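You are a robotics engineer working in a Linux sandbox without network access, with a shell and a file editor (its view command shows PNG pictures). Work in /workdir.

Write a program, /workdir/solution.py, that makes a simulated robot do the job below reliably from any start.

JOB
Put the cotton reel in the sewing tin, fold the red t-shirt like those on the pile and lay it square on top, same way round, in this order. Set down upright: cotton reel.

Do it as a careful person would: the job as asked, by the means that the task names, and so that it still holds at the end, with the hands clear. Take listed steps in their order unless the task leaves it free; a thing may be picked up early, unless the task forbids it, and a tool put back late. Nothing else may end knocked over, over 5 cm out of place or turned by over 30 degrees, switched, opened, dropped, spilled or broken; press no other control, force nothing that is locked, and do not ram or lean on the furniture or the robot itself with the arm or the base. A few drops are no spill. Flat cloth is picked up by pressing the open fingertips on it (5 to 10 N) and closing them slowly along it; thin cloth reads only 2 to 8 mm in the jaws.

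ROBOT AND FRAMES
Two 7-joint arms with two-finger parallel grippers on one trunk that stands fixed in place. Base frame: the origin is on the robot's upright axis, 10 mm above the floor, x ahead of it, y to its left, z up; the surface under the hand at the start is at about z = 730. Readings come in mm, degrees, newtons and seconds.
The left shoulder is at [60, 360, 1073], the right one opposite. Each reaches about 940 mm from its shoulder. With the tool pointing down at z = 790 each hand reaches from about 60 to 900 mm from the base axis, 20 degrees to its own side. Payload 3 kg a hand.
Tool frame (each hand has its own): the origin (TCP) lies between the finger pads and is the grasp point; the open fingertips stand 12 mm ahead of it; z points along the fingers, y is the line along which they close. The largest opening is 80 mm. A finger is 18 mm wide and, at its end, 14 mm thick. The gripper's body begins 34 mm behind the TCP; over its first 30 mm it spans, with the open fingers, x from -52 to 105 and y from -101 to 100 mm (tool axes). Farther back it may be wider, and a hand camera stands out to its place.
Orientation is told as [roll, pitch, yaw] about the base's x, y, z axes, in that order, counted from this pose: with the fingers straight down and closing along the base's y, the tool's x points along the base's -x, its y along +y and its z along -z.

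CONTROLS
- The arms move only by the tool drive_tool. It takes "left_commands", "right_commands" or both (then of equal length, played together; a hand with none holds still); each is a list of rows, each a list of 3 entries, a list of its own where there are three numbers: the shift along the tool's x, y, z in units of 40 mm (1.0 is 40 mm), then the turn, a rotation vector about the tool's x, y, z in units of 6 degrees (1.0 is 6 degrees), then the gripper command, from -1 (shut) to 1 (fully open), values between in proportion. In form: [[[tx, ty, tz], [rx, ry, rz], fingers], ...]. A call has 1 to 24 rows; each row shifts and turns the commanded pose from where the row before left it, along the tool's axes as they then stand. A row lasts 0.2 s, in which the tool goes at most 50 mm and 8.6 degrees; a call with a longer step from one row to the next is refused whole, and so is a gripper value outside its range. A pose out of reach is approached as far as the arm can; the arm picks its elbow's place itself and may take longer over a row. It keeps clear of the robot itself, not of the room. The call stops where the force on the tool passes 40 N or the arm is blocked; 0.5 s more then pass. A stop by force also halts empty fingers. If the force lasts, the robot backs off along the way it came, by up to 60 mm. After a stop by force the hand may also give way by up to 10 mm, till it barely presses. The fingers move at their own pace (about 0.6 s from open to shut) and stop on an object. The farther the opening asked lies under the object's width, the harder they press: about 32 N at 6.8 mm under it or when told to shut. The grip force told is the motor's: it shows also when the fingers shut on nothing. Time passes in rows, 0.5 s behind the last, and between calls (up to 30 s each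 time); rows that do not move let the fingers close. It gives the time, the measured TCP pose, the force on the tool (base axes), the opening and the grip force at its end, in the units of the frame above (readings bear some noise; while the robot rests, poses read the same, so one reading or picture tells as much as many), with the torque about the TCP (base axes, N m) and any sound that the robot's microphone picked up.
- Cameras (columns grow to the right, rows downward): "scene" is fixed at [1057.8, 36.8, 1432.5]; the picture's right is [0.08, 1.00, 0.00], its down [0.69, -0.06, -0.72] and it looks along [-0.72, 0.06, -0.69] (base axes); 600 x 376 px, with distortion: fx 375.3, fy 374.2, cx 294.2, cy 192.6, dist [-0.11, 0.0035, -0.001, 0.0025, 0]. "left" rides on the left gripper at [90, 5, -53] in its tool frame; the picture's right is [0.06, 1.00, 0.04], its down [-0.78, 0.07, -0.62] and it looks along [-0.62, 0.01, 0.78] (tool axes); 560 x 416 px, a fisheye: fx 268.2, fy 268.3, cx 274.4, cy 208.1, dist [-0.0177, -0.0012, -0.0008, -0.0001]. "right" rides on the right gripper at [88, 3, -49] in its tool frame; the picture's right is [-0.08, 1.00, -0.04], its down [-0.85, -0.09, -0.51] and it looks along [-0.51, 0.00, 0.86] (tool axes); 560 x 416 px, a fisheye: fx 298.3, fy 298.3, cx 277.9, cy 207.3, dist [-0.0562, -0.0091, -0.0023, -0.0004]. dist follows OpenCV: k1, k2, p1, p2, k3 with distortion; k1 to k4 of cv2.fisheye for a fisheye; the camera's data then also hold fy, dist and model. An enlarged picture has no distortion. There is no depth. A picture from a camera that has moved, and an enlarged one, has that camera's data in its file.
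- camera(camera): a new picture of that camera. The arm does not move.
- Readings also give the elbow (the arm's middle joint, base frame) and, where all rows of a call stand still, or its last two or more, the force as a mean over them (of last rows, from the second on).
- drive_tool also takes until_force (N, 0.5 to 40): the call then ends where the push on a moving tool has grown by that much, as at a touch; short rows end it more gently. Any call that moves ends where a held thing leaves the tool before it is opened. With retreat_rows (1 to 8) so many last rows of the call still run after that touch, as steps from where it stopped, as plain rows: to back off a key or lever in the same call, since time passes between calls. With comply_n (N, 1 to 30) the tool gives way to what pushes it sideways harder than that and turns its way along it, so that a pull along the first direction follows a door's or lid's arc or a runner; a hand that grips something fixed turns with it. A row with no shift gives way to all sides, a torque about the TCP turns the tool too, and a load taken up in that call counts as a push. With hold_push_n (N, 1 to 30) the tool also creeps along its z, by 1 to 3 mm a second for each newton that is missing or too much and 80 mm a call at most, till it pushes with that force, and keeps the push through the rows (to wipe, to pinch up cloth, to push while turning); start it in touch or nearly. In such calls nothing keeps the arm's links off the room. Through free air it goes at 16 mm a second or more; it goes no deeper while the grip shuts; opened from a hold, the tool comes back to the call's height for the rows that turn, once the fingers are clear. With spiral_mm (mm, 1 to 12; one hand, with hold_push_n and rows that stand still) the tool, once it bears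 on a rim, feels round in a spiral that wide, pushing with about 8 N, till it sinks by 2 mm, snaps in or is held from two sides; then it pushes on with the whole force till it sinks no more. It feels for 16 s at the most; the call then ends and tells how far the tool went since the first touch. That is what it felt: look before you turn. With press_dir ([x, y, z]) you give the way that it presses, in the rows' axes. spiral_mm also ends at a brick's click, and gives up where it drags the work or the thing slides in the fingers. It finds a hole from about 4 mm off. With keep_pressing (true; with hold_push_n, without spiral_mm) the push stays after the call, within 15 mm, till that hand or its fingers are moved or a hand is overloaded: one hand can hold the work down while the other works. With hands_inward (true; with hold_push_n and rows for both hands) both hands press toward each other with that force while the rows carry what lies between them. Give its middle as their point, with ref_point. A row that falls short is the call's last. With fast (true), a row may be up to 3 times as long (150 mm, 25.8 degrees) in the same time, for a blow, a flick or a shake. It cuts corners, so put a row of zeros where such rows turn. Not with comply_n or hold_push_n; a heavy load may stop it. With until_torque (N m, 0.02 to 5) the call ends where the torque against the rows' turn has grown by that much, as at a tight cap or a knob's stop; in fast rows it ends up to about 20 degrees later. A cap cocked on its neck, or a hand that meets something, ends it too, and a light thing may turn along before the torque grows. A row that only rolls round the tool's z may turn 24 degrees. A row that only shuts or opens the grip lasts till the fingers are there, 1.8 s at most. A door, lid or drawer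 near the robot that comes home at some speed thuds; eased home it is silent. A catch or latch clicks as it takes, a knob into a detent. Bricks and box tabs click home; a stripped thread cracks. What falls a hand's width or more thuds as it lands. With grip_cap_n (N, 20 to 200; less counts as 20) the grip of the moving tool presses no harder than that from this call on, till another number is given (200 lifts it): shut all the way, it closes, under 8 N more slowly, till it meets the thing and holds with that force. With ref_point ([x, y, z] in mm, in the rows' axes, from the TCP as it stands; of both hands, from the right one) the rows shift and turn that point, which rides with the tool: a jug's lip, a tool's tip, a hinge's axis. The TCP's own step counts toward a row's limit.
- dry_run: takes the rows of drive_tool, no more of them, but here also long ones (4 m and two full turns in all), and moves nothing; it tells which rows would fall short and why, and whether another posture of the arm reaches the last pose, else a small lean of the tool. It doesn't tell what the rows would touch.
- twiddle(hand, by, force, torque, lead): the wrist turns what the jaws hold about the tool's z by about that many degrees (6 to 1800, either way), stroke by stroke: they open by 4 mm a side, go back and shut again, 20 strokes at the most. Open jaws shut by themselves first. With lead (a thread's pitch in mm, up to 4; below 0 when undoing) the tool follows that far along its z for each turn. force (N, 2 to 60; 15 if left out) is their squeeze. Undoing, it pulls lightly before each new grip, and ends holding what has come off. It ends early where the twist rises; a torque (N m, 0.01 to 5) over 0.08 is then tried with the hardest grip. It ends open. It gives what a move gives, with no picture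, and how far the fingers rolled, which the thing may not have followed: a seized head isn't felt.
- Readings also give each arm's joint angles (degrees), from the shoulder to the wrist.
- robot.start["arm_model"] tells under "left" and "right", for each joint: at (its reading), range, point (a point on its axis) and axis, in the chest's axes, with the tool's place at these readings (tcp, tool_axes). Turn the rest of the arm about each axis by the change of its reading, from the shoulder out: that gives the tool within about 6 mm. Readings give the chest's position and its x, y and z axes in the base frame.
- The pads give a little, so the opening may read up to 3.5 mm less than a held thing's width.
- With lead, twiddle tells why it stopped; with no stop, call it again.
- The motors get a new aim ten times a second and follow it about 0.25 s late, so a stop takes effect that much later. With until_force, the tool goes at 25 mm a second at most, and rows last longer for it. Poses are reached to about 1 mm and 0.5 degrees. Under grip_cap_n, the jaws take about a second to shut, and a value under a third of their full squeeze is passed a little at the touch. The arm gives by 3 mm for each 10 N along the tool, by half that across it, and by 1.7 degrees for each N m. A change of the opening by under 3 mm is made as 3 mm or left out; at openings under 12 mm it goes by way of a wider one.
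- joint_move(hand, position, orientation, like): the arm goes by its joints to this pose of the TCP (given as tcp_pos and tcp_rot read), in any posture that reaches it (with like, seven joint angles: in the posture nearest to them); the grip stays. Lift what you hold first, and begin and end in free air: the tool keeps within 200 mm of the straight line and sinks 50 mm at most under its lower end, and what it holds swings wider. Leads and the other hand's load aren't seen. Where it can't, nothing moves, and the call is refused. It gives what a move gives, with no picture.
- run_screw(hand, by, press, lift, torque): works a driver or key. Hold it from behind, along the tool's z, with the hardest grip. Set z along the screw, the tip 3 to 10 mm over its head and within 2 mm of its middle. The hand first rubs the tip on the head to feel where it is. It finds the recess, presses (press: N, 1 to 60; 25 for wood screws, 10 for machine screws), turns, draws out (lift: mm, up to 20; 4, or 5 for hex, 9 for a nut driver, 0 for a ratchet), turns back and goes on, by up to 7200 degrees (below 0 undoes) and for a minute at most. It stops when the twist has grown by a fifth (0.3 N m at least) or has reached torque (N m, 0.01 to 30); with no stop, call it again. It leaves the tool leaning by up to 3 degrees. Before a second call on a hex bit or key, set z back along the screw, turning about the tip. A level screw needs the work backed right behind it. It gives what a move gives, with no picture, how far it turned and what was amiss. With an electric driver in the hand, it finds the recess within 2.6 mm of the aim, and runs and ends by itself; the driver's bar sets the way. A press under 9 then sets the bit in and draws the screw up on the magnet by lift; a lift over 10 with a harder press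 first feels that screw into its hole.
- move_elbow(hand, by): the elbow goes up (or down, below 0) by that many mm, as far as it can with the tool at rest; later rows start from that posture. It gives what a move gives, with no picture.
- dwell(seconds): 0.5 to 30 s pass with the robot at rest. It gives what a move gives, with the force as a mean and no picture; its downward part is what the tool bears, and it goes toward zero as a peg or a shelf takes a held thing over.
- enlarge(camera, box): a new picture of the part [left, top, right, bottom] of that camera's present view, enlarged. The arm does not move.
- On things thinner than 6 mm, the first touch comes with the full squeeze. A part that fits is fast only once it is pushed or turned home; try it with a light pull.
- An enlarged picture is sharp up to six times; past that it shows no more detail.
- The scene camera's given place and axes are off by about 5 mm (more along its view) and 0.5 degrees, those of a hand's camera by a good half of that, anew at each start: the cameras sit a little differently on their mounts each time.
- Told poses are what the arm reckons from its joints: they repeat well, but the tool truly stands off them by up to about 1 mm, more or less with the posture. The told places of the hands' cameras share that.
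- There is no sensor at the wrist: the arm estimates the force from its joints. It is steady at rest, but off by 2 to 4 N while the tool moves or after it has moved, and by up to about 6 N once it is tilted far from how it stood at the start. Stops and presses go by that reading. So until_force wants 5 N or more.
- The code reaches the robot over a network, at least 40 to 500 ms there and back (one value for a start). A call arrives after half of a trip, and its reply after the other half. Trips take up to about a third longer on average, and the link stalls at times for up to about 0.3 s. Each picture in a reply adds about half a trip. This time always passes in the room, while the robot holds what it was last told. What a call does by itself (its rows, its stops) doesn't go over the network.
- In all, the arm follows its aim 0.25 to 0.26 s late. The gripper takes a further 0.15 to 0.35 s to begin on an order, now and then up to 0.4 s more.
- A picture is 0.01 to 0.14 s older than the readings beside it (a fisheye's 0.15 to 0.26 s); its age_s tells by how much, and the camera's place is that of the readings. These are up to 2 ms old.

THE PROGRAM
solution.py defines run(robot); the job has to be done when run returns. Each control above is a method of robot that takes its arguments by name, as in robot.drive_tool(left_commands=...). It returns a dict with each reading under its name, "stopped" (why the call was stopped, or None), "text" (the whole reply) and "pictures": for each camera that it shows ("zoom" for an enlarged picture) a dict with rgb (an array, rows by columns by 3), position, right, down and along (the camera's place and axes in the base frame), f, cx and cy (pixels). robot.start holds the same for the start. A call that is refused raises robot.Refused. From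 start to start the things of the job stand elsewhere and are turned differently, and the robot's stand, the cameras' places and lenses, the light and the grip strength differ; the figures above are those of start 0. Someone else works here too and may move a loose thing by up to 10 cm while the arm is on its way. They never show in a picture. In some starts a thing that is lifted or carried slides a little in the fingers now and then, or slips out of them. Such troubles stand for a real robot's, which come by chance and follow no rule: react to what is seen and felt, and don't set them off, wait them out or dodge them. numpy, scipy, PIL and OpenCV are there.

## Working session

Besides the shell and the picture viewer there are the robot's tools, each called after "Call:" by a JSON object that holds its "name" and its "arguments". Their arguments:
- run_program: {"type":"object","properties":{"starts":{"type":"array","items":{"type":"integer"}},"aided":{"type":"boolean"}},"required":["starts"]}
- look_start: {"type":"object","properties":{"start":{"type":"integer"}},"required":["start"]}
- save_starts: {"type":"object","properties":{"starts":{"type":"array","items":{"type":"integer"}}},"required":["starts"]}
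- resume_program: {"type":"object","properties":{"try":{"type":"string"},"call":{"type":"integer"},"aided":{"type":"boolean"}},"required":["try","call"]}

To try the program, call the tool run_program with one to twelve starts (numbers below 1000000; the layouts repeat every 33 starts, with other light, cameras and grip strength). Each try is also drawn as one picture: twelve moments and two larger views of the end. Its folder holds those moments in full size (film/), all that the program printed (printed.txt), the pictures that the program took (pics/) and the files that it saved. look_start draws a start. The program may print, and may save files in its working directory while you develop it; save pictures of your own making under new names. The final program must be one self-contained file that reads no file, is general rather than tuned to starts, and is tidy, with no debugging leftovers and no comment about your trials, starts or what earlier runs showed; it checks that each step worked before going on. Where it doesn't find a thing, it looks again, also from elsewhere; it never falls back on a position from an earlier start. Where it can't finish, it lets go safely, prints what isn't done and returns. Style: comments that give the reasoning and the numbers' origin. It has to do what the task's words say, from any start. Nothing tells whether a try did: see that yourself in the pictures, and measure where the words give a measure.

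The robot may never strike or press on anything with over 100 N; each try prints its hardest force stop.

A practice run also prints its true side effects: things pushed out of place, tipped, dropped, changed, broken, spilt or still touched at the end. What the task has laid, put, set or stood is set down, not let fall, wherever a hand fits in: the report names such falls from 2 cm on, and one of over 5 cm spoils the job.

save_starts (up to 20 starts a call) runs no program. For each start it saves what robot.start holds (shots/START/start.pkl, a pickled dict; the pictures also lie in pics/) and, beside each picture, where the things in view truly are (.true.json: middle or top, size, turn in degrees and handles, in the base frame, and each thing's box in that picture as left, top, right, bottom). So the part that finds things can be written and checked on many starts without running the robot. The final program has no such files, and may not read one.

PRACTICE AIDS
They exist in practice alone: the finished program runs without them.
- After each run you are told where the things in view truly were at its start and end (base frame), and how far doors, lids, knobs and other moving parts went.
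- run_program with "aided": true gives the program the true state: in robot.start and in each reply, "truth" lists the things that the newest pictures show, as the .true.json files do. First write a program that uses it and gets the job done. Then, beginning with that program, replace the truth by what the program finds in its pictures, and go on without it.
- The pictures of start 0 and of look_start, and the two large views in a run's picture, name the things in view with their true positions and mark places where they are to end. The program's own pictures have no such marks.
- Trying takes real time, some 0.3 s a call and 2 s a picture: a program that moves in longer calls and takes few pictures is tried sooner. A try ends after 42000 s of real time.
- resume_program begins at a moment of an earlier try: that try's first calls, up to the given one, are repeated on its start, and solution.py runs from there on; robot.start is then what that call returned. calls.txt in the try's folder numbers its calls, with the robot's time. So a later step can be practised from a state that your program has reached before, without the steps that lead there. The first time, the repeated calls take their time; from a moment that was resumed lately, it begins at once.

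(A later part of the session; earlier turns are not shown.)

```bash
cd /workdir && sed -n 1,420p src/c_job.py
```

```text
# ---------------------------------------------------------------- the job

REEL_HEIGHT = 48    # usual for a reel, and about that of the tin; the true one is triangulated
PILE_HEIGHT = 60    # three shirts; the true one is triangulated too
FOLD_ROOM = 10      # a side fold is round, and so ends about that far inside its line
TAPER = 20          # deeper flaps at the hem stay shut while the packet hangs, and hidden under the chest
# How much cloth a pinch gathers. More layers need more, or the lowest stays behind.
CUFF_BITE, CORNER_BITE, HEM_BITE, CREASE_BITE = 18, 26, 30, 26
HEM_OVER = 12
END_LEAN = -22
END_HEIGHT = 42


@dataclass(frozen=True)
class Pinch:
    """A grip on the edge that faces `out`, `inset` from its corner toward `aside` (with no inset,
    anywhere on that edge). One finger stands `bite` inside the edge. The other sweeps in from
    beside the cloth, so that it also takes the lowest layer."""
    corner: np.ndarray
    out: np.ndarray
    aside: np.ndarray
    inset: float
    bite: float
    yaw: float
    tilt: float = 3.0       # lowers the outer fingertip by the cloth's thickness, onto the table

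    def fitted(self, cloth):
        if self.inset:
            return replace(self, corner=find_corner(cloth, self.corner, self.out, self.aside))
        return replace(self, corner=self.corner + self.out * find_edge(cloth, self.corner, self.out))

    def pose(self, hand):
        opening = self.bite + 16
        point = self.corner - self.inset * self.aside + (opening / 2 - self.bite) * self.out
        upright = Pose(point + (TIP + self.tilt) * UP, self.yaw, opening, -self.tilt * self.out)
        # A lean along the edge adds reach and leaves both fingertips down.
        outward = self.aside * np.sign(self.aside @ (point - shoulder(hand)))
        leaning = [upright.but(lean=upright.lean + lean * outward) for lean in range(0, 15 if self.tilt < 4 else 5, 2)]
        return next((pose for pose in leaning if stretch(hand, pose) < LONGEST - 20), leaning[-1])


def poses_of(pinches):
    return {hand: pinch.pose(hand) for hand, pinch in pinches.items()}


class Job:
    def __init__(self, robot):
        self.hands = Hands(robot)
        self.table = TABLE_GUESS
        self.near_edge = None   # the table reaches at least this near to the robot
        self.tin = self.pile = None
        self.shirt = None       # frame at the middle of the hem
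        self.scale = 1.0
        self.packet = None      # the folded shirt, still face down, with its crease ahead

    # -- getting about

    def travel(self, hand, pose):
        """Up, across and down. To or from the table the way is low, to pass under the other
        arm, but a few cm over the pile, the tallest thing there."""
        ends = self.hands.pose[hand], pose
        level = max(self.table + 105, min(end.point[2] for end in ends))
        route = [end.but(point=at_height(end.point, level) + max(0, level - end.point[2]) * direction(90 * SIDE[hand]))
                 for end in ends]
        if level < self.table + 170:
            route = [way.but(lean=np.zeros(3)) for way in route]    # a leaning hand's camera hangs lower
        route = [route[0].toward(route[1], share) for share in np.linspace(0, 1, 4)] + [pose]
        self.hands.go(hand, *[within_reach(hand, way) for way in route])

    def park(self, hand):
        """Out of the other arm's way and of its camera's."""
        side = SIDE[hand]
        self.travel(hand, Pose(np.array([600, 470 * side, self.table + 150]), -90 * side))
        self.hands.untwist(hand)

    def look(self, hand, point, height, radius):
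        self.travel(hand, viewing_pose(point, height, -90 * SIDE[hand]))
        self.hands.untwist(hand)
        return self.glance(hand, point, radius)

    def glance(self, hand, point, radius):
        return View(self.hands.picture(hand), point, radius, max(1.0, radius / 250))

    def cloth(self, view):
        """The shirt in a view: the largest red patch that is not the pile."""
        if self.pile:
            rim = self.pile_rim()
            view.seen &= ~view.covered_by(np.concatenate([rim, rim + (self.table - rim[0, 2]) * UP]))
        blobs = red_patches(view, 1500)
        if not blobs:
            raise Trouble("the t-shirt is not to be seen")
        return blobs[0]

    def survey(self, point, height):
        """The cloth from above, with the left hand's camera."""
        rise = self.table + 280 - self.hands.pose["left"].point[2]
        if rise > 0:
            self.hands.shift(["left"], rise * UP)   # lets the right hand out from under that arm
        self.park("right")
        view = self.look("left", at_height(point, self.table + 4), height, 0.85 * height)
        return view, self.cloth(view)

    def pile_rim(self):
        """The lower shirts of a pile stand out from the top one by up to 15."""
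        return Box(self.pile.origin, self.pile.heading, self.pile.length + 30, self.pile.width + 30).rim()

    def obstacles(self):
        """Points along the upper edges of the pile and the tin."""
        return np.concatenate([self.pile_rim(), circle(at_height(self.tin.middle, self.table + 60),
                                                       self.tin.diameter / 2 + 4)])

    def clear(self, pose, shifts):
        """For each shift of a pose near the table: are the gripper's body and its camera clear?"""
        x, y, z = np.moveaxis((self.obstacles() - (pose.point + shifts)[:, None]) @ pose.axes(), -1, 0)
        body = (np.abs(x) < 52) & (np.abs(y) < 108)
        camera = (x > 0) & (x < 130) & (np.abs(y) < 45)
        return ~((body | camera) & (z < -28)).any(axis=1)

    def workable(self, hand, pose, shifts):
        reach = stretch(hand, pose, shifts)
        # Nearer to the other shoulder than this, the wrist meets that arm.
        apart = np.linalg.norm((pose.point + shifts - shoulder(hand) * (1, -1, 1))[:, :2], axis=1) > 240
        return (reach > SHORTEST) & (reach < LONGEST - 6) & apart & self.clear(pose, shifts)

    def least_shift(self, poses, pushing, cloth, aim=0.0, back=340, room=None):
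        """No slide if all poses are workable. Else the one nearest to `aim` that makes them so, leaves
        `room` between the cloth and the other things and goes at most `back` toward the table's edge."""
        hull, obstacles = cv2.convexHull(cloth[:, :2].astype(np.float32)), self.obstacles()

        def gap(shift):
            return -max(cv2.pointPolygonTest(hull, point[:2] - shift[:2], True) for point in obstacles)

        none = np.zeros(3)
        room = room or min(gap(none), 20)
        if gap(none) >= room and all(self.workable(hand, pose, none[None]) for hand, pose in poses.items()):
            return none
        grid = Frame(none, 0).at(*np.mgrid[-340:161:10, -380:201:10])
        shifts = grid.reshape(-1, 3)
        fine = np.all([self.workable(hand, pose, shifts) for hand, pose in poses.items()]
                      + [self.clear(pose, shifts) for pose in pushing.values()], axis=0)
        # The cloth follows only roughly, so the slide aims well inside what would do.
        shifts = grid[(ndimage.distance_transform_edt(fine.reshape(grid.shape[:2])) > 1.5) & (grid[..., 0] >= -back)]
        x, y, _ = (shifts - aim).T
        for shift in shifts[np.argsort(np.hypot(2 * x, y))]:
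            if gap(shift) >= room:
                return shift
        raise Trouble("there is no room to work on the t-shirt")

    # -- finding the things

    def find_shirt(self):
        """Looks from above where the left hand starts, then from other places."""
        start = self.hands.robot.start["left_tcp_pos"]
        for x, y in [(560, start[1] - 60), (680, 200), (500, 420), (500, 80)]:
            view = self.look("left", np.array([x, y, self.table + 3]), 560, 560)
            for blob in red_patches(view, 15000)[:1]:
                guesses = [Frame(view.middle(blob) - 250 * direction(heading), heading)
                           for heading in range(-180, 180, 45)]
                fits = [fit_outline(view, blob, shirt_outline(1), guess, True) for guess in guesses]
                frame, self.scale, share = max(fits, key=lambda fit: fit[2])
                if share > 0.6:
                    self.shirt = Frame(at_height(frame.origin, self.table), wrap(frame.heading))
                    return
        raise Trouble("no spread t-shirt was found")

    def search(self, find, name, height, likely):
        """Looks for a thing with the right hand's camera, first where it is likely to be."""
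        for x, y in [likely[:2], (450, -100), (700, -150), (650, -400), (420, -350), (450, 120)]:
            found = find(self.look("right", np.array([x, y, self.table + height]), 430, 420))
            if found:
                return found
        raise Trouble(f"the {name} was not found")

    def pile_in(self, view):
        """A red patch of a folded shirt's size, well beside the loose one or where it was seen before."""
        for blob in red_patches(view, 25000):
            middle = view.middle(blob)
            placed = np.linalg.norm((middle - self.pile.origin)[:2]) < 130 if self.pile \
                else abs(self.shirt.local(middle)[1]) > 300
            if placed and view.area(blob) < 90000:
                return fit_folded(view, blob, self.shirt.heading)
        return None

    def flange_in(self, view):
        view.seen &= ~view.covered_by(self.pile.rim())      # its print is pale too
        return find_flange(view)

    def top_of_pile(self, likely):
        """The rectangle of the uppermost shirt, at the height of its print. From straight
        above it hides the lower ones; its outline lies half its thickness, 10, under its top."""
        rough = self.search(self.pile_in, "pile", PILE_HEIGHT, likely)
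        pictures = [self.look("right", rough.at(a, 0), 320, 10).picture for a in (140, 0)]
        top = match_height(pictures, rough.at(-15, 0), 80, self.table + np.arange(10.0, 130.0))
        box = self.pile_in(View(pictures[1], at_height(rough.origin, top - 10), 260, 1.0))
        if not box:
            raise Trouble("the pile was not found again")
        return Box(box.at(0, 0, 10), box.heading, box.length, box.width)

    def take_stock(self):
        self.park("right")
        self.find_shirt()
        # Between the sleeve and the hem's corner there is bare table.
        self.table = self.hands.feel("left", Pose(self.shirt.at(170, 215, 50), self.shirt.heading - 90), 70)
        self.find_shirt()
        self.near_edge = self.shirt.at(*shirt_outline(self.scale).T)[:, 0].min()
        self.park("left")
        self.pile = self.top_of_pile(self.shirt.at(80, -460))
        self.tin = self.search(find_tin, "sewing tin", REEL_HEIGHT, self.pile.at(280, 40))

    # -- the reel

    def sight_reel(self, top, yaw):
        """Top of the reel, where the lines of sight from two heights over it cross."""
        lines = []
        for height in (130, 50):
            self.hands.go("right", Pose(top + height * UP, yaw))
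            view = self.glance("right", top, 170)
            flange = self.flange_in(view)
            if not flange:
                return None
            lines.append((view.eye, flange.middle - view.eye))
            top = flange.middle
        (first, first_ray), (second, second_ray) = lines
        share = np.linalg.lstsq(np.stack([first_ray, -second_ray], axis=1), second - first, rcond=None)[0]
        crossing = second + share[1] * second_ray
        agree = np.linalg.norm(first + share[0] * first_ray - crossing) < 5 and abs(crossing[2] - top[2]) < 15
        return crossing if agree else None

    def stow_reel(self):
        likely = self.shirt.at(40, -240)
        for _ in range(5):
            likely = self.search(self.flange_in, "cotton reel", REEL_HEIGHT, likely).middle
            if np.linalg.norm(likely - self.tin.middle) < self.tin.diameter / 2 - 10:
                return
            # Jaws along the pile's side keep the gripper's long body off it.
            yaw = self.pile.heading + 90 + round(-self.pile.heading / 180) * 180
            self.travel("right", Pose(likely + 130 * UP, yaw))
            top = self.sight_reel(likely, yaw)
            if top is None:
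                continue
            self.hands.go("right", Pose(top + 30 * UP, yaw), Pose(top - 10 * UP, yaw), step=20)
            self.hands.grip(["right"], 0)
            try:
                if self.hands.width("right") > 15:
                    self.carry_reel()
                    likely = self.tin.middle
            except Slipped:
                likely = self.hands.pose["right"].point
            self.hands.grip(["right"], 50)
            self.hands.shift(["right"], 90 * UP)
        raise Trouble("the cotton reel could not be stood in the tin")

    def carry_reel(self):
        held = self.hands.pose["right"]
        for _ in range(3):
            over = within_reach("right", held.but(point=at_height(self.tin.middle, held.point[2] + 110)))
            self.hands.go("right", self.hands.pose["right"].but(point=at_height(self.hands.pose["right"].point, over.point[2])), over, carrying=True)
            tin = find_tin(self.glance("right", self.tin.middle, 220)) or self.tin
            there = np.linalg.norm(tin.middle - self.tin.middle) < 25
            self.tin = tin
            if there:
                break
        down = over.but(point=at_height(self.tin.middle, held.point[2]))
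        self.hands.go("right", down.moved(80 * UP), down.moved(25 * UP), step=25, carrying=True)
        self.hands.go("right", down.moved(-12 * UP), step=2.5, until_force=5, carrying=True)

    # -- handling cloth

    def slide(self, pushing, shift, turn=0.0):
        """Cloth clings to the fingertips and to itself better than to the table, so all
        its layers follow fingertips that press on it."""
        pushing = {hand: within_reach(hand, within_reach(hand, pose.moved(shift)).moved(-shift))
                   for hand, pose in pushing.items()}
        for hand, pose in pushing.items():
            self.travel(hand, pose.moved(45 * UP))
        self.hands.move({hand: [pose.moved(10 * UP)] for hand, pose in pushing.items()}, step=20)
        self.hands.play({hand: [self.hands.pose[hand]] * 8 for hand in pushing}, hold_push_n=PRESS)
        ends = {hand: self.hands.pose[hand].moved(shift) for hand in pushing}
        self.hands.move({hand: [end, end.but(yaw=end.yaw + turn)] for hand, end in ends.items()},
                        step=15, hold_push_n=PRESS)
        self.hands.shift(pushing, 55 * UP)

    def slide_shirt(self, pushing, shift):
        self.slide(pushing, shift * (1 + 15 / np.linalg.norm(shift)))   # it stretches before it follows
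        self.shirt = Frame(self.shirt.origin + shift, self.shirt.heading)

    def pinch(self, pinches):
        """Takes hold with both hands, aiming by a close look, and tries again where one is empty."""
        for _ in range(4):
            aimed = {}
            for hand, pinch in pinches.items():
                self.travel(hand, pinch.pose(hand).moved(45 * UP))
                view = self.glance(hand, pinch.corner + 4 * UP, 110)
                aimed[hand] = pinch.fitted(view.points[self.cloth(view)])
            self.close_on(aimed)
            pinches = {hand: replace(pinch, bite=pinch.bite + 4, inset=1.2 * pinch.inset)
                       for hand, pinch in aimed.items() if not self.hands.holds(hand)}
            if not pinches:
                self.hands.mark()
                return
            self.hands.grip(pinches, 35)
        raise Trouble("the cloth could not be pinched up")

    def close_on(self, pinches):
        """Presses the fingertips down and shuts them slowly. The hand goes inward by half of what
        they shut, a row later since the fingers lag, so that the inner finger stays in its place."""
        poses = poses_of(pinches)
        self.hands.move({hand: [pose.moved(30 * UP), pose.moved(5 * UP)] for hand, pose in poses.items()}, step=20)
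        rows = int(max(pose.opening for pose in poses.values()) / 5.5)
        paths = {}
        for hand, pinch in pinches.items():
            pose = self.hands.pose[hand]
            # Orders under 3 mm are left out, so the last 12 are shut in one.
            openings = [pose.opening] * 5 + list(np.linspace(pose.opening, 12, rows)) + [0] * 3
            paths[hand] = [pose.moved(pinch.out * (max(before, 3) - pose.opening) / 2).but(opening=now)
                           for before, now in zip(openings, openings[1:])]
        self.hands.play(paths, hold_push_n=PRESS)
        # Shut while pressing, the fingers may stop short of their full squeeze. The pleat
        # stays between them while they are eased a little and shut anew.
        weak = [hand for hand in pinches if self.hands.squeeze(hand) < 14]
        self.hands.grip(weak, 7)
        self.hands.grip(weak, 0)

    def carry(self, routes, step=22):
        """Where the cloth leaves one hand, the other lays it back as it was."""
        try:
            self.hands.move(routes, step=step, carrying=True)
        except Trouble:
            self.hands.retrace()
            raise

    def between_hands(self, heading):
        middle = np.mean([pose.point for pose in self.hands.pose.values()], axis=0)
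        return Frame(at_height(middle, self.table), heading)

    def abreast(self, frame, stations, wider=0):
        """Routes of the hands side by side through stations (a, z, lean ahead), as far apart as
        they are now. They lean apart by 6 degrees, which keeps the wrists from each other."""
        half = np.linalg.norm(self.hands.pose["left"].point - self.hands.pose["right"].point) / 2 + wider / 2
        return {hand: [within_reach(hand, Pose(frame.at(a, side * half, z), frame.heading - 90 * side, 0,
                                               lean * frame.ahead - 6 * side * frame.left), frame.ahead)
                       for a, z, lean in stations] for hand, side in SIDE.items()}

    def let_go(self, onward):
        """Opens, then goes on a little, so that the trailing fingers brush the edge flat."""
        self.hands.grip(SIDE, 40)
        self.hands.shift(SIDE, 25 * onward + 4 * UP, 30 * onward + 40 * UP, step=20)

    def set_down(self):
        """Lowers whatever the hands hold till it is borne, lets go and lifts them off."""
        holding = {hand: pose for hand, pose in self.hands.pose.items() if self.hands.holds(hand)}
        self.hands.move({hand: [pose.but(point=at_height(pose.point, self.table + TIP + 10))]
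                         for hand, pose in holding.items()}, step=5, until_force=6)
        self.hands.grip(SIDE, 50)
        self.hands.shift([hand for hand in SIDE if self.hands.pose[hand].point[2] < self.table + 140], 55 * UP)

    def persist(self, step, *arguments):
        """Each step begins with a look, so one that goes wrong can be begun anew."""
        for _ in range(2):
            try:
                return step(*arguments)
            except Trouble:
                self.set_down()
        return step(*arguments)

    # -- the sides

    def see_shirt(self, open_sides):
        """Finds the shirt anew by its middle and the sides that still lie open; returns its points."""
        middle = self.shirt.at(250, 45 * sum(open_sides))
        view, blob = self.survey(middle, 540)
        outline = shirt_outline(self.scale)
        outline = outline[np.isin(np.sign(outline[:, 1]), open_sides) | (np.abs(outline[:, 1]) < 70)]
        guesses = self.shirt, Frame(self.shirt.origin + at_height(view.middle(blob) - middle, 0), self.shirt.heading)
        frame, _, share = max((fit_outline(view, blob, outline, guess) for guess in guesses), key=lambda fit: fit[2])
        if share < 0.4:
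            raise Trouble("the t-shirt has lost its shape")
        self.shirt = frame
        return view.points[blob]

    def both_ends(self, toward):
        """Where to press on a shirt with folded sides. Cloth can be pulled but not pushed, so the
        left hand is near the side that leads; the right one has to stay off the pile."""
        shirt = self.shirt
        return {"left": Pose(shirt.at(345, 55 * toward, TIP + 6), shirt.heading - 160, 20),
                "right": Pose(shirt.at(55, 20 + 30 * toward, TIP + 4), shirt.heading + 180, 20)}

    def side_pinches(self, side):
        """Left hand at the cuff, right hand at the hem's corner, cameras away from the robot."""
        shirt = self.shirt
        low, top, hem = (shirt.at(a * self.scale, side * c * self.scale) for a, c in (CUFF_LOW, CUFF_TOP, HEM_CORNER))
        cuff = heading_of(top - low)
        return {"left": Pinch(top, direction(cuff + 90 * side), direction(cuff), 35, CUFF_BITE, cuff - 180),
                "right": Pinch(hem, side * shirt.left, -shirt.ahead, 18, CORNER_BITE, shirt.heading + 180)}

    def bring_side_in_reach(self, side, open_sides):
        for attempt in range(5):
            cloth = self.see_shirt(open_sides)
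            pinches, shirt = self.side_pinches(side), self.shirt
            if side > 0:
                # The strip that is left should end up between the arms.
                pushing, aim = self.both_ends(-1), min(0, 150 - shirt.at(NECK, 0)[1]) * direction(90)
            else:
                pushing, aim = {"left": Pose(shirt.at(260, 150 - 7 * attempt, TIP + 3), shirt.heading - 70, 50)}, 0.0
            shift = self.least_shift(poses_of(pinches), pushing, cloth, aim,
                                     pinches["right"].corner[0] - self.near_edge + 15)
            if not shift.any():
                return pinches, cloth
            self.slide_shirt(pushing, shift)
        raise Trouble("the t-shirt could not be slid into reach")

    def stroke_out(self, hand, pinch, lacking):
        """A corner that is turned over lies as far inside the outline as it lacks outside. Shut
        fingertips, 7 over the table and so just over the flat cloth, push it back out."""
        outward = lacking / np.linalg.norm(lacking)
        end = within_reach(hand, Pose(pinch.corner + (TIP + 7) * UP, pinch.yaw, 0))
        end = end.moved(np.sin(np.radians(np.linalg.norm(end.lean))) * 10 * UP)     # a leaning tip's edge hangs lower
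        begin = end.moved(-2 * lacking - 30 * outward)
        self.travel(hand, begin.moved(45 * UP))
        self.hands.go(hand, begin, end, step=12)
```

```bash
cd /workdir && sed -n '421,$p' src/c_job.py
```

```text
        self.hands.shift([hand], 55 * UP)

    def spread_side(self, side, open_sides):
        """Brings a side into reach and its corners flat; returns the pinches for it."""
        for attempt in range(3):
            pinches, cloth = self.bring_side_in_reach(side, open_sides)
            lacks = {hand: at_height(pinch.corner - cloth[np.linalg.norm(cloth - pinch.corner, axis=1).argmin()], 0)
                     for hand, pinch in pinches.items()}
            turned = [hand for hand in SIDE if np.linalg.norm(lacks[hand]) > 25]
            if not turned or attempt == 2:
                break
            self.stroke_out(turned[0], pinches[turned[0]], lacks[turned[0]])
        if "left" in turned:
            # A sleeve that is tucked under ends up inside the fold anyway: it is taken as it lies.
            shirt = self.shirt
            pinches["left"] = Pinch(shirt.at(360 * self.scale, side * 230), side * shirt.left, shirt.ahead, 0,
                                    CORNER_BITE, shirt.heading - 180).fitted(cloth)
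        return pinches

    def fold_arc(self, hand, side):
        """Takes a pinched edge over to its mirror image in the fold line. The arc lies between
        a half circle, which would drag the shirt, and a triangle, which would let the flap sag."""
        pose = self.hands.pose[hand]
        a, c = self.shirt.local(pose.point)
        line = side * (self.pile.width / 2 + FOLD_ROOM - (TAPER if hand == "right" else 0))
        twist = 2 * wrap(self.shirt.heading - pose.yaw, 180)
        arc = []
        for share in np.linspace(0, 1, 15)[1:]:
            across = (np.cos(np.pi * share) + 1 - 2 * share) / 2
            rise = 0.85 * (np.sin(np.pi * share) + 1 - abs(1 - 2 * share)) / 2
            point = self.shirt.at(a, line + (c - line) * across, TIP + 3 + abs(c - line) * rise + 14 * share)
            lean = (1 - share) * pose.lean + 25 * share * side * self.shirt.left
            arc.append(within_reach(hand, Pose(point, pose.yaw + twist * share, 0, lean)))
        return arc

    def fold_side(self, side, still_open):
        self.pinch(self.spread_side(side, [side] + still_open))
        self.carry({hand: self.fold_arc(hand, side) for hand in SIDE}, step=42)
        self.let_go(-side * self.shirt.left)
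        cloth = self.see_shirt(still_open)
        if np.percentile(side * self.shirt.local(cloth)[1], 99.5) > self.pile.width / 2 + 35:
            raise Trouble("a side of the t-shirt did not stay folded")

    # -- the half fold

    def end_pinches(self, box, end, bite, tilt):
        """Hands side by side, cameras outward, at the corners of a box's far (1) or near (-1) end."""
        return {hand: Pinch(at_height(box.at(end * box.length / 2, side * (box.width / 2 - 10)), self.table),
                            end * box.ahead, side * box.left, 17, bite, box.heading - 90 * side, tilt)
                for hand, side in SIDE.items()}

    def see_strip(self):
        view, blob = self.survey(self.shirt.at(250, 0), 450)
        strip = fit_box(view, blob, self.shirt.heading)
        self.shirt = Frame(at_height(strip.at(-strip.length / 2, 0), self.table), strip.heading)
        return strip, view.points[blob]

    def bring_hem_in_reach(self):
        for _ in range(5):
            strip, cloth = self.see_strip()
            pinches = {hand: pinch.fitted(cloth) for hand, pinch in self.end_pinches(strip, -1, HEM_BITE, 5).items()}
            shift = self.least_shift(poses_of(pinches), {}, cloth, back=0)
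            if not shift.any():
                return pinches
            self.slide_shirt(self.both_ends(np.sign(shift @ strip.left)), shift)
        raise Trouble("the t-shirt could not be slid into reach")

    def fold_in_half(self):
        self.pinch(self.bring_hem_in_reach())
        held = self.between_hands(self.shirt.heading)
        # The strip is first drawn nearer, till the right hand reaches its neck upright.
        length, back = NECK * self.scale - HEM_BITE, 0
        while stretch("right", Pose(held.at(length - back - 25, -95, 45), 90)) > LONGEST \
                and held.at(-back, 0)[0] > max(200, self.near_edge - 170):
            back += 10
        self.carry(self.abreast(held, [(0, 35, 0), (-back, 45, 0)], wider=6))
        self.hands.mark()
        held = Frame(held.at(-back, 0), held.heading)
        # A half circle about the crease to be; from its top the neck is in view.
        self.carry(self.abreast(held, [(40, 110, 0), (120, 170, 0), (220, 200, 0)]))
        view = self.glance("left", held.at(length - 40, 0, 3), 220)
        a, c = held.local(view.points[self.cloth(view)])
        landing = np.percentile(a[np.abs(c) < 80], 99.8) - HEM_BITE - 16 + HEM_OVER
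        self.carry(self.abreast(held, [(landing - 120, 170, 0), (landing - 50, 110, -5), (landing - 16, 62, -10),
                                       (landing, 38, -15)]))
        self.let_go(held.ahead)
        self.packet = Frame(held.at(landing - 95, 0), held.heading + 180)

    def see_packet(self):
        """The packet is longer than wide, which tells its heading within a quarter turn either way."""
        view, blob = self.survey(self.packet.origin, 380)
        box = fit_box(view, blob, self.packet.heading)
        if box.width > box.length:
            box = fit_box(view, blob, self.packet.heading + wrap(box.heading + 90 - self.packet.heading, 180))
        self.packet = Box(at_height(box.origin, self.table), wrap(box.heading), box.length, box.width)
        if box.length > self.pile.length + 60 or box.width > self.pile.width + 45:
            raise Trouble("the t-shirt did not stay folded")
        return view.points[blob]

    def fold(self):
        if abs(self.shirt.heading) > 45 or abs(self.pile.heading) > 45:
            raise Trouble("the collars do not point away from the robot")
        self.persist(self.fold_side, -1, [1])
        self.persist(self.fold_side, 1, [])
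        self.persist(self.fold_in_half)
        self.see_packet()

    # -- onto the pile

    def turn_packet(self):
        """Turns the crease away from the robot and into reach; returns the pinches for it."""
        for _ in range(7):
            cloth = self.see_packet()
            packet = self.packet
            # In quarter turns, so that a look tells how far it followed. The hands make up for the last 15.
            whole = wrap(self.pile.heading - 3 - packet.heading)
            turn = np.clip(whole, -100, 100) if abs(whole) > 15 else 0.0
            goal = Box(packet.origin, wrap(packet.heading + (whole if turn else 0)), packet.length, packet.width)
            pinches = self.end_pinches(goal, 1, CREASE_BITE, 9)
            if turn:
                shift = self.least_shift(poses_of(pinches), {},
                                         circle(packet.origin, np.hypot(packet.length, packet.width) / 2), room=25)
            else:
                pinches = {hand: pinch.fitted(cloth) for hand, pinch in pinches.items()}
                shift = self.least_shift(poses_of(pinches), {}, cloth)
                if not shift.any():
                    return pinches
            self.slide({"left": Pose(packet.at(0, 0, TIP + 10), -80 - turn / 2)}, 1.1 * shift, 1.05 * turn)
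            self.packet = Frame(packet.origin + shift, packet.heading + 0.7 * turn)
        raise Trouble("the folded t-shirt could not be turned")

    def lift_packet(self):
        """Peels the packet up from its crease, over its open end, till it hangs free."""
        self.pinch(self.turn_packet())
        self.carry(self.abreast(self.between_hands(self.packet.heading),
                                [(-10, 70, 0), (-55, 170, 0), (-130, 250, 0), (-150, 335, 0)], wider=6))

    def lay_on_pile(self):
        self.park("left")
        pile = self.pile = self.top_of_pile(self.pile.origin)
        self.persist(self.lift_packet)
        # The collar comes down on the far edge; the hands then go round it toward the near one.
        far, near = pile.length / 2 + 25, CREASE_BITE - pile.length / 2
        self.carry(self.abreast(pile, [(0, 275, 0), (far, 275, 0)]))
        self.hands.move(self.abreast(pile, [(far, 205, 0), (far - 50, 190, END_LEAN / 4), (far - 120, 140, END_LEAN / 2),
                                            (near + 42, 85, END_LEAN), (near + 16, 55, END_LEAN),
                                            (near, END_HEIGHT, END_LEAN)]), step=22)
        self.let_go(-pile.ahead)
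        self.hands.shift(SIDE, 40 * UP)
        self.park("left")
        self.check_pile()

    def check_pile(self):
        pile, top = self.pile, self.top_of_pile(self.pile.origin)
        self.park("right")
        a, c = pile.local(top.rim())
        off = np.abs([a.max() - pile.length / 2, a.min() + pile.length / 2,
                      c.max() - pile.width / 2, c.min() + pile.width / 2]).max()
        if top.origin[2] < pile.origin[2] + 5 or abs(wrap(top.heading - pile.heading)) > 45:
            raise Trouble("the t-shirt does not lie on the pile like the others")
        if off > 25:    # the task's tolerance
            raise Trouble(f"the t-shirt lies {off:.0f} mm off an edge of the pile")


def run(robot):
    job = Job(robot)
    steps = [(job.take_stock, "find the things"), (job.stow_reel, "put the cotton reel in the sewing tin"),
             (job.fold, "fold the t-shirt"), (job.lay_on_pile, "lay it square on the pile")]
    try:
        while steps:
            steps[0][0]()
            steps.pop(0)
    except (Trouble, robot.Refused) as trouble:
        print(f"Not done: {'; '.join(what for _, what in steps)}. Reason: {trouble}.")
        try:
            job.set_down()
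        except (Trouble, robot.Refused) as further:
            print(f"The hands could not be cleared: {further}.")
    else:
        print("Done: the reel stands in the tin and the folded t-shirt lies on the pile.")
```

```bash
cd /workdir && cat dev/wrap.py dev/m_all.py dev/mk2.sh dev/logs.sh dev/ends.sh dev/ed.py; cat dev/starts.py | head -30
```

```text
# ---- dev
import builtins,traceback,time,random
from PIL import Image
np.set_printoptions(suppress=True,precision=0,linewidth=200)
VARY={}
def note(*a):
    with open('log.txt','a') as f: builtins.print(*[round(x,1) if isinstance(x,float) else x for x in a],file=f)
def _ti(self,*a):
    Exception.__init__(self,*a); note('  TROUBLE',str(a[0])[:100],[f.name for f in traceback.extract_stack() if f.name not in('g','play','move','go','_ti','persist','run','<dictcomp>')][-3:])
Trouble.__init__=_ti
class Spy:
    def __init__(s,r): s.r=r; s.start=r.start; s.Refused=r.Refused; s.n=0; s.truth={}; s.take(r.start)
    def take(s,rep):
        for t in rep.get('truth') or []:
            k=t['name']+('_top' if 'top' in t else '')
            if k.startswith('folded') and k in s.truth and s.truth[k]['centre'][2]>t['centre'][2]+8: continue
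            s.truth[k]=t
    def __getattr__(s,name):
        def f(**kw):
            rep=getattr(s.r,name)(**kw); s.n+=1; s.take(rep)
            if rep.get('stopped') and ('until_force' not in kw or 'as much as' not in rep['stopped']): note('  #%d STOP'%s.n,rep['stopped'][8:100])
            for l in rep['text'].split('\n'):
                if 'out of reach' in l: note('  #%d SHORT'%s.n,l[:1],l[l.find('(row'):][:80],*[np.array(rep[h+'_joint angles']) for h in SIDE])
            return rep
        return f
def tell(job,F,tag):
    s=job.hands.robot.truth.get('red t-shirt')
    if not s: return
    L=lambda P:np.c_[np.array(F.local(np.array(P))).T,np.array(P)[:,2]-F.origin[2]].round().astype(int).tolist()
    note('   ',tag,'own',L(s['own_corners']),'neck',L([s['neck']])[0],'cor',[p[:2] for p in L(s['corners'])],'top %.0f'%(s['top_z']-F.origin[2]))
def hook(name,after,before=None):
    f=getattr(Job,name)
    def g(self,*a,**k):
        if before: before(self,a)
        n=self.hands.robot.n; r=f(self,*a,**k); after(self,'#%d-%d t%.0f %s'%(n,self.hands.robot.n,self.hands.reading['clock'],name),a,r); return r
    setattr(Job,name,g)
def box(b): return '%s h%.1f %.0fx%.0f'%(b.origin,b.heading,b.length,b.width)
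def flat(s,name,F,L,W):
    a,c=np.meshgrid(np.arange(L/2,-L/2,-1.),np.arange(W/2,-W/2,-1.),indexing='ij'); p=s.last.picture
    u,v,_=project(p,F.at(a,c)); im=cv2.remap(np.asarray(p['rgb']),u.astype('f'),v.astype('f'),cv2.INTER_CUBIC)
    Image.fromarray(np.clip(im*(200/np.percentile(im[...,0],90)),0,255).astype('uint8')).save('o_%s_%03d.png'%(name,s.hands.robot.n))
def true_pile(s):
    p=s.hands.robot.truth.get('folded red t-shirt')
    return Frame(at_height(p['centre'],p['foot_top_z'][1]),p['yaw']+90) if p else s.pile
def on_top(s,t,a,r):
    F=true_pile(s) or r; note(t,box(r),'rel',np.array(F.local(r.origin)),'%.0f %.1f'%(r.origin[2]-F.origin[2],r.heading-F.heading))
    flat(s,'pile',Frame(at_height(F.origin,r.origin[2]-10),F.heading),320,300)
hook('glance',lambda s,t,a,r:setattr(s,'last',r))
hook('take_stock',lambda s,t,a,r:note(t,s.table,s.hands.robot.truth.get('sewing tin',{}).get('foot_top_z'),s.scale*100,'tin',s.tin.middle,s.tin.diameter))
hook('top_of_pile',on_top)
hook('stow_reel',lambda s,t,a,r:note(t))
hook('slide',lambda s,t,a,r:note(t,*a[1:]))
hook('stroke_out',lambda s,t,a,r:note(t,a[0],a[2]))
hook('close_on',lambda s,t,a,r:note(t,*['%s w%.1f g%.0f z%.0f%s'%(h[0],s.hands.width(h),s.hands.squeeze(h),s.hands.pose[h].point[2]-s.table,'' if s.hands.holds(h) else ' MISS') for h in a[0]]))
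hook('see_shirt',lambda s,t,a,r:(note(t,a[0],s.shirt.origin,s.shirt.heading),flat(s,'shirt%d'%len(a[0]),Frame(s.shirt.at(245,0,4),s.shirt.heading),540,600)))
hook('see_strip',lambda s,t,a,r:(note(t,box(r[0])),tell(s,r[0],'STRIP'),flat(s,'strip',r[0],540,260)))
hook('see_packet',lambda s,t,a,r:(note(t,box(s.packet)),tell(s,s.packet,'PACK'),flat(s,'packet',s.packet,300,260)))
def snap(job,P,rad=200):
    c=job.hands.robot.start['pictures']['scene']; d=P-c['position']; x,y=d@c['right']/(d@c['along']),d@c['down']/(d@c['along']); g=1+c['dist'][0]*(x*x+y*y)
    u,v=c['cx']+c['f']*x*g,c['cy']+c['fy']*y*g; r=rad*c['f']/np.linalg.norm(d); H,W=c['rgb'].shape[:2]
    try: job.hands.robot.enlarge(camera='scene',box=[int(max(0,u-r)),int(max(0,v-.7*r)),int(min(W,u+r)),int(min(H,v+.7*r))])
    except Exception: pass
hook('check_pile',lambda *a:0,lambda s,a:(snap(s,s.pile.origin),tell(s,true_pile(s),'END')))
whole=run
def run(robot):
    t0=time.time(); rnd=random.Random(str(robot.start['pictures']['left']['position'])+str(VARY))
    P={k:rnd.choice(v) for k,v in VARY.items()}; globals().update(P); note('P',*['%s=%s'%kv for kv in P.items()])
    try: whole(Spy(robot))
    except Exception as e: note('FAIL',repr(e)[:200],[f.name+':%d'%f.lineno for f in traceback.extract_tb(e.__traceback__) if f.name!='g'][2:])
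    note('real',time.time()-t0)
VARY=dict(END_LEAN=[-22,0],END_HEIGHT=[42,34])
cd /workdir; cat src/a_base.py src/b_vision.py src/c_job.py dev/starts.py dev/wrap.py "$@" > solution.py; python3 -m py_compile solution.py; date
for d in /workdir/runs/$1_start*; do echo "== ${d##*start}"; grep -v "^  File\|^    [a-z~^]\|^ *[~^]\+" $d/log.txt | grep -E "${2:-.}" | tr -s ' ' | sed 's/\.\([] ]\)/\1/g; s/, /,/g' | cut -c1-${3:-220}; done
# ends.sh run cols width starts...
r=$1; c=$2; w=$3; shift 3; fs=""
for s in "$@"; do d=runs/${r}_start$s/pics; fs="$fs $(ls $d/*_right.png | tail -1) $(ls $d/*_zoom.png | tail -1)"; done
python3 dev/mont.py /tmp/a.png $c $w $fs
def sub(p,*pairs):
    p='/workdir/src/'+p if '/' not in p else p
    s=open(p).read()
    for a,b in zip(pairs[::2],pairs[1::2]):
        assert s.count(a)==1,(s.count(a),a)
        s=s.replace(a,b)
    open(p,'w').write(s)
def fn(p,name,new):
    """replace a def (method or function) by new text"""
    import re
    p='/workdir/src/'+p if '/' not in p else p
    L=open(p).read().split('\n')
    I=[i for i,l in enumerate(L) if re.match(r'\s*(def|class) %s\b'%name,l)]; assert len(I)==1,(name,I)
    i=I[0]; ind=len(L[i])-len(L[i].lstrip()); j=i+1
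    while j<len(L) and (not L[j].strip() or len(L[j])-len(L[j].lstrip())>ind): j+=1
    while not L[j-1].strip(): j-=1
    if not new: j+=1
    L[i:j]=new.strip('\n').split('\n') if new else []
    open(p,'w').write('\n'.join(L))
STARTS= {(581.5, 327.6, 1059.7): 3, (474.3, 375.0, 989.8): 39, (518.3, 169.4, 1015.6): 23, (563.6, 307.1, 1003.1): 33, (554.9, 189.1, 1081.1): 8, (494.0, 265.1, 1035.8): 5, (549.4, 276.5, 1081.8): 17, (487.7, 288.7, 1006.6): 35, (505.1, 282.1, 1011.7): 26, (577.6, 358.0, 1019.6): 27, (532.0, 341.8, 1045.4): 21, (586.4, 362.2, 975.1): 9, (568.2, 338.8, 1048.3): 2, (505.2, 253.4, 1034.2): 11, (588.7, 224.8, 1008.8): 25, (526.6, 435.4, 1042.0): 13, (562.0, 323.0, 1037.4): 6, (538.8, 364.1, 980.3): 14, (419.7, 298.8, 969.0): 19, (476.7, 240.5, 1078.2): 29, (553.1, 315.9, 1025.8): 30, (513.6, 414.8, 1078.8): 24, (511.1, 257.9, 1001.4): 36, (630.1, 168.2, 1008.0): 7, (496.5, 318.5, 1011.1): 0, (589.2, 341.4, 1061.5): 31, (519.6, 258.4, 1004.5): 22, (520.2, 343.7, 1013.6): 20, (590.5, 333.6, 1000.5): 10, (572.8, 390.6, 1004.4): 18, (664.4, 138.5, 968.5): 15, (614.7, 182.1, 1047.9): 32, (491.3, 359.4, 1006.4): 37, (632.4, 122.2, 1073.1): 12, (489.1, 450.7, 988.2): 16, (536.9, 311.8, 1075.8): 4, (535.1, 280.9, 1039.6): 38, (607.5, 313.8, 979.3): 1, (564.7, 242.9, 1022.5): 28, (539.5, 302.3, 1015.2): 34}
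```

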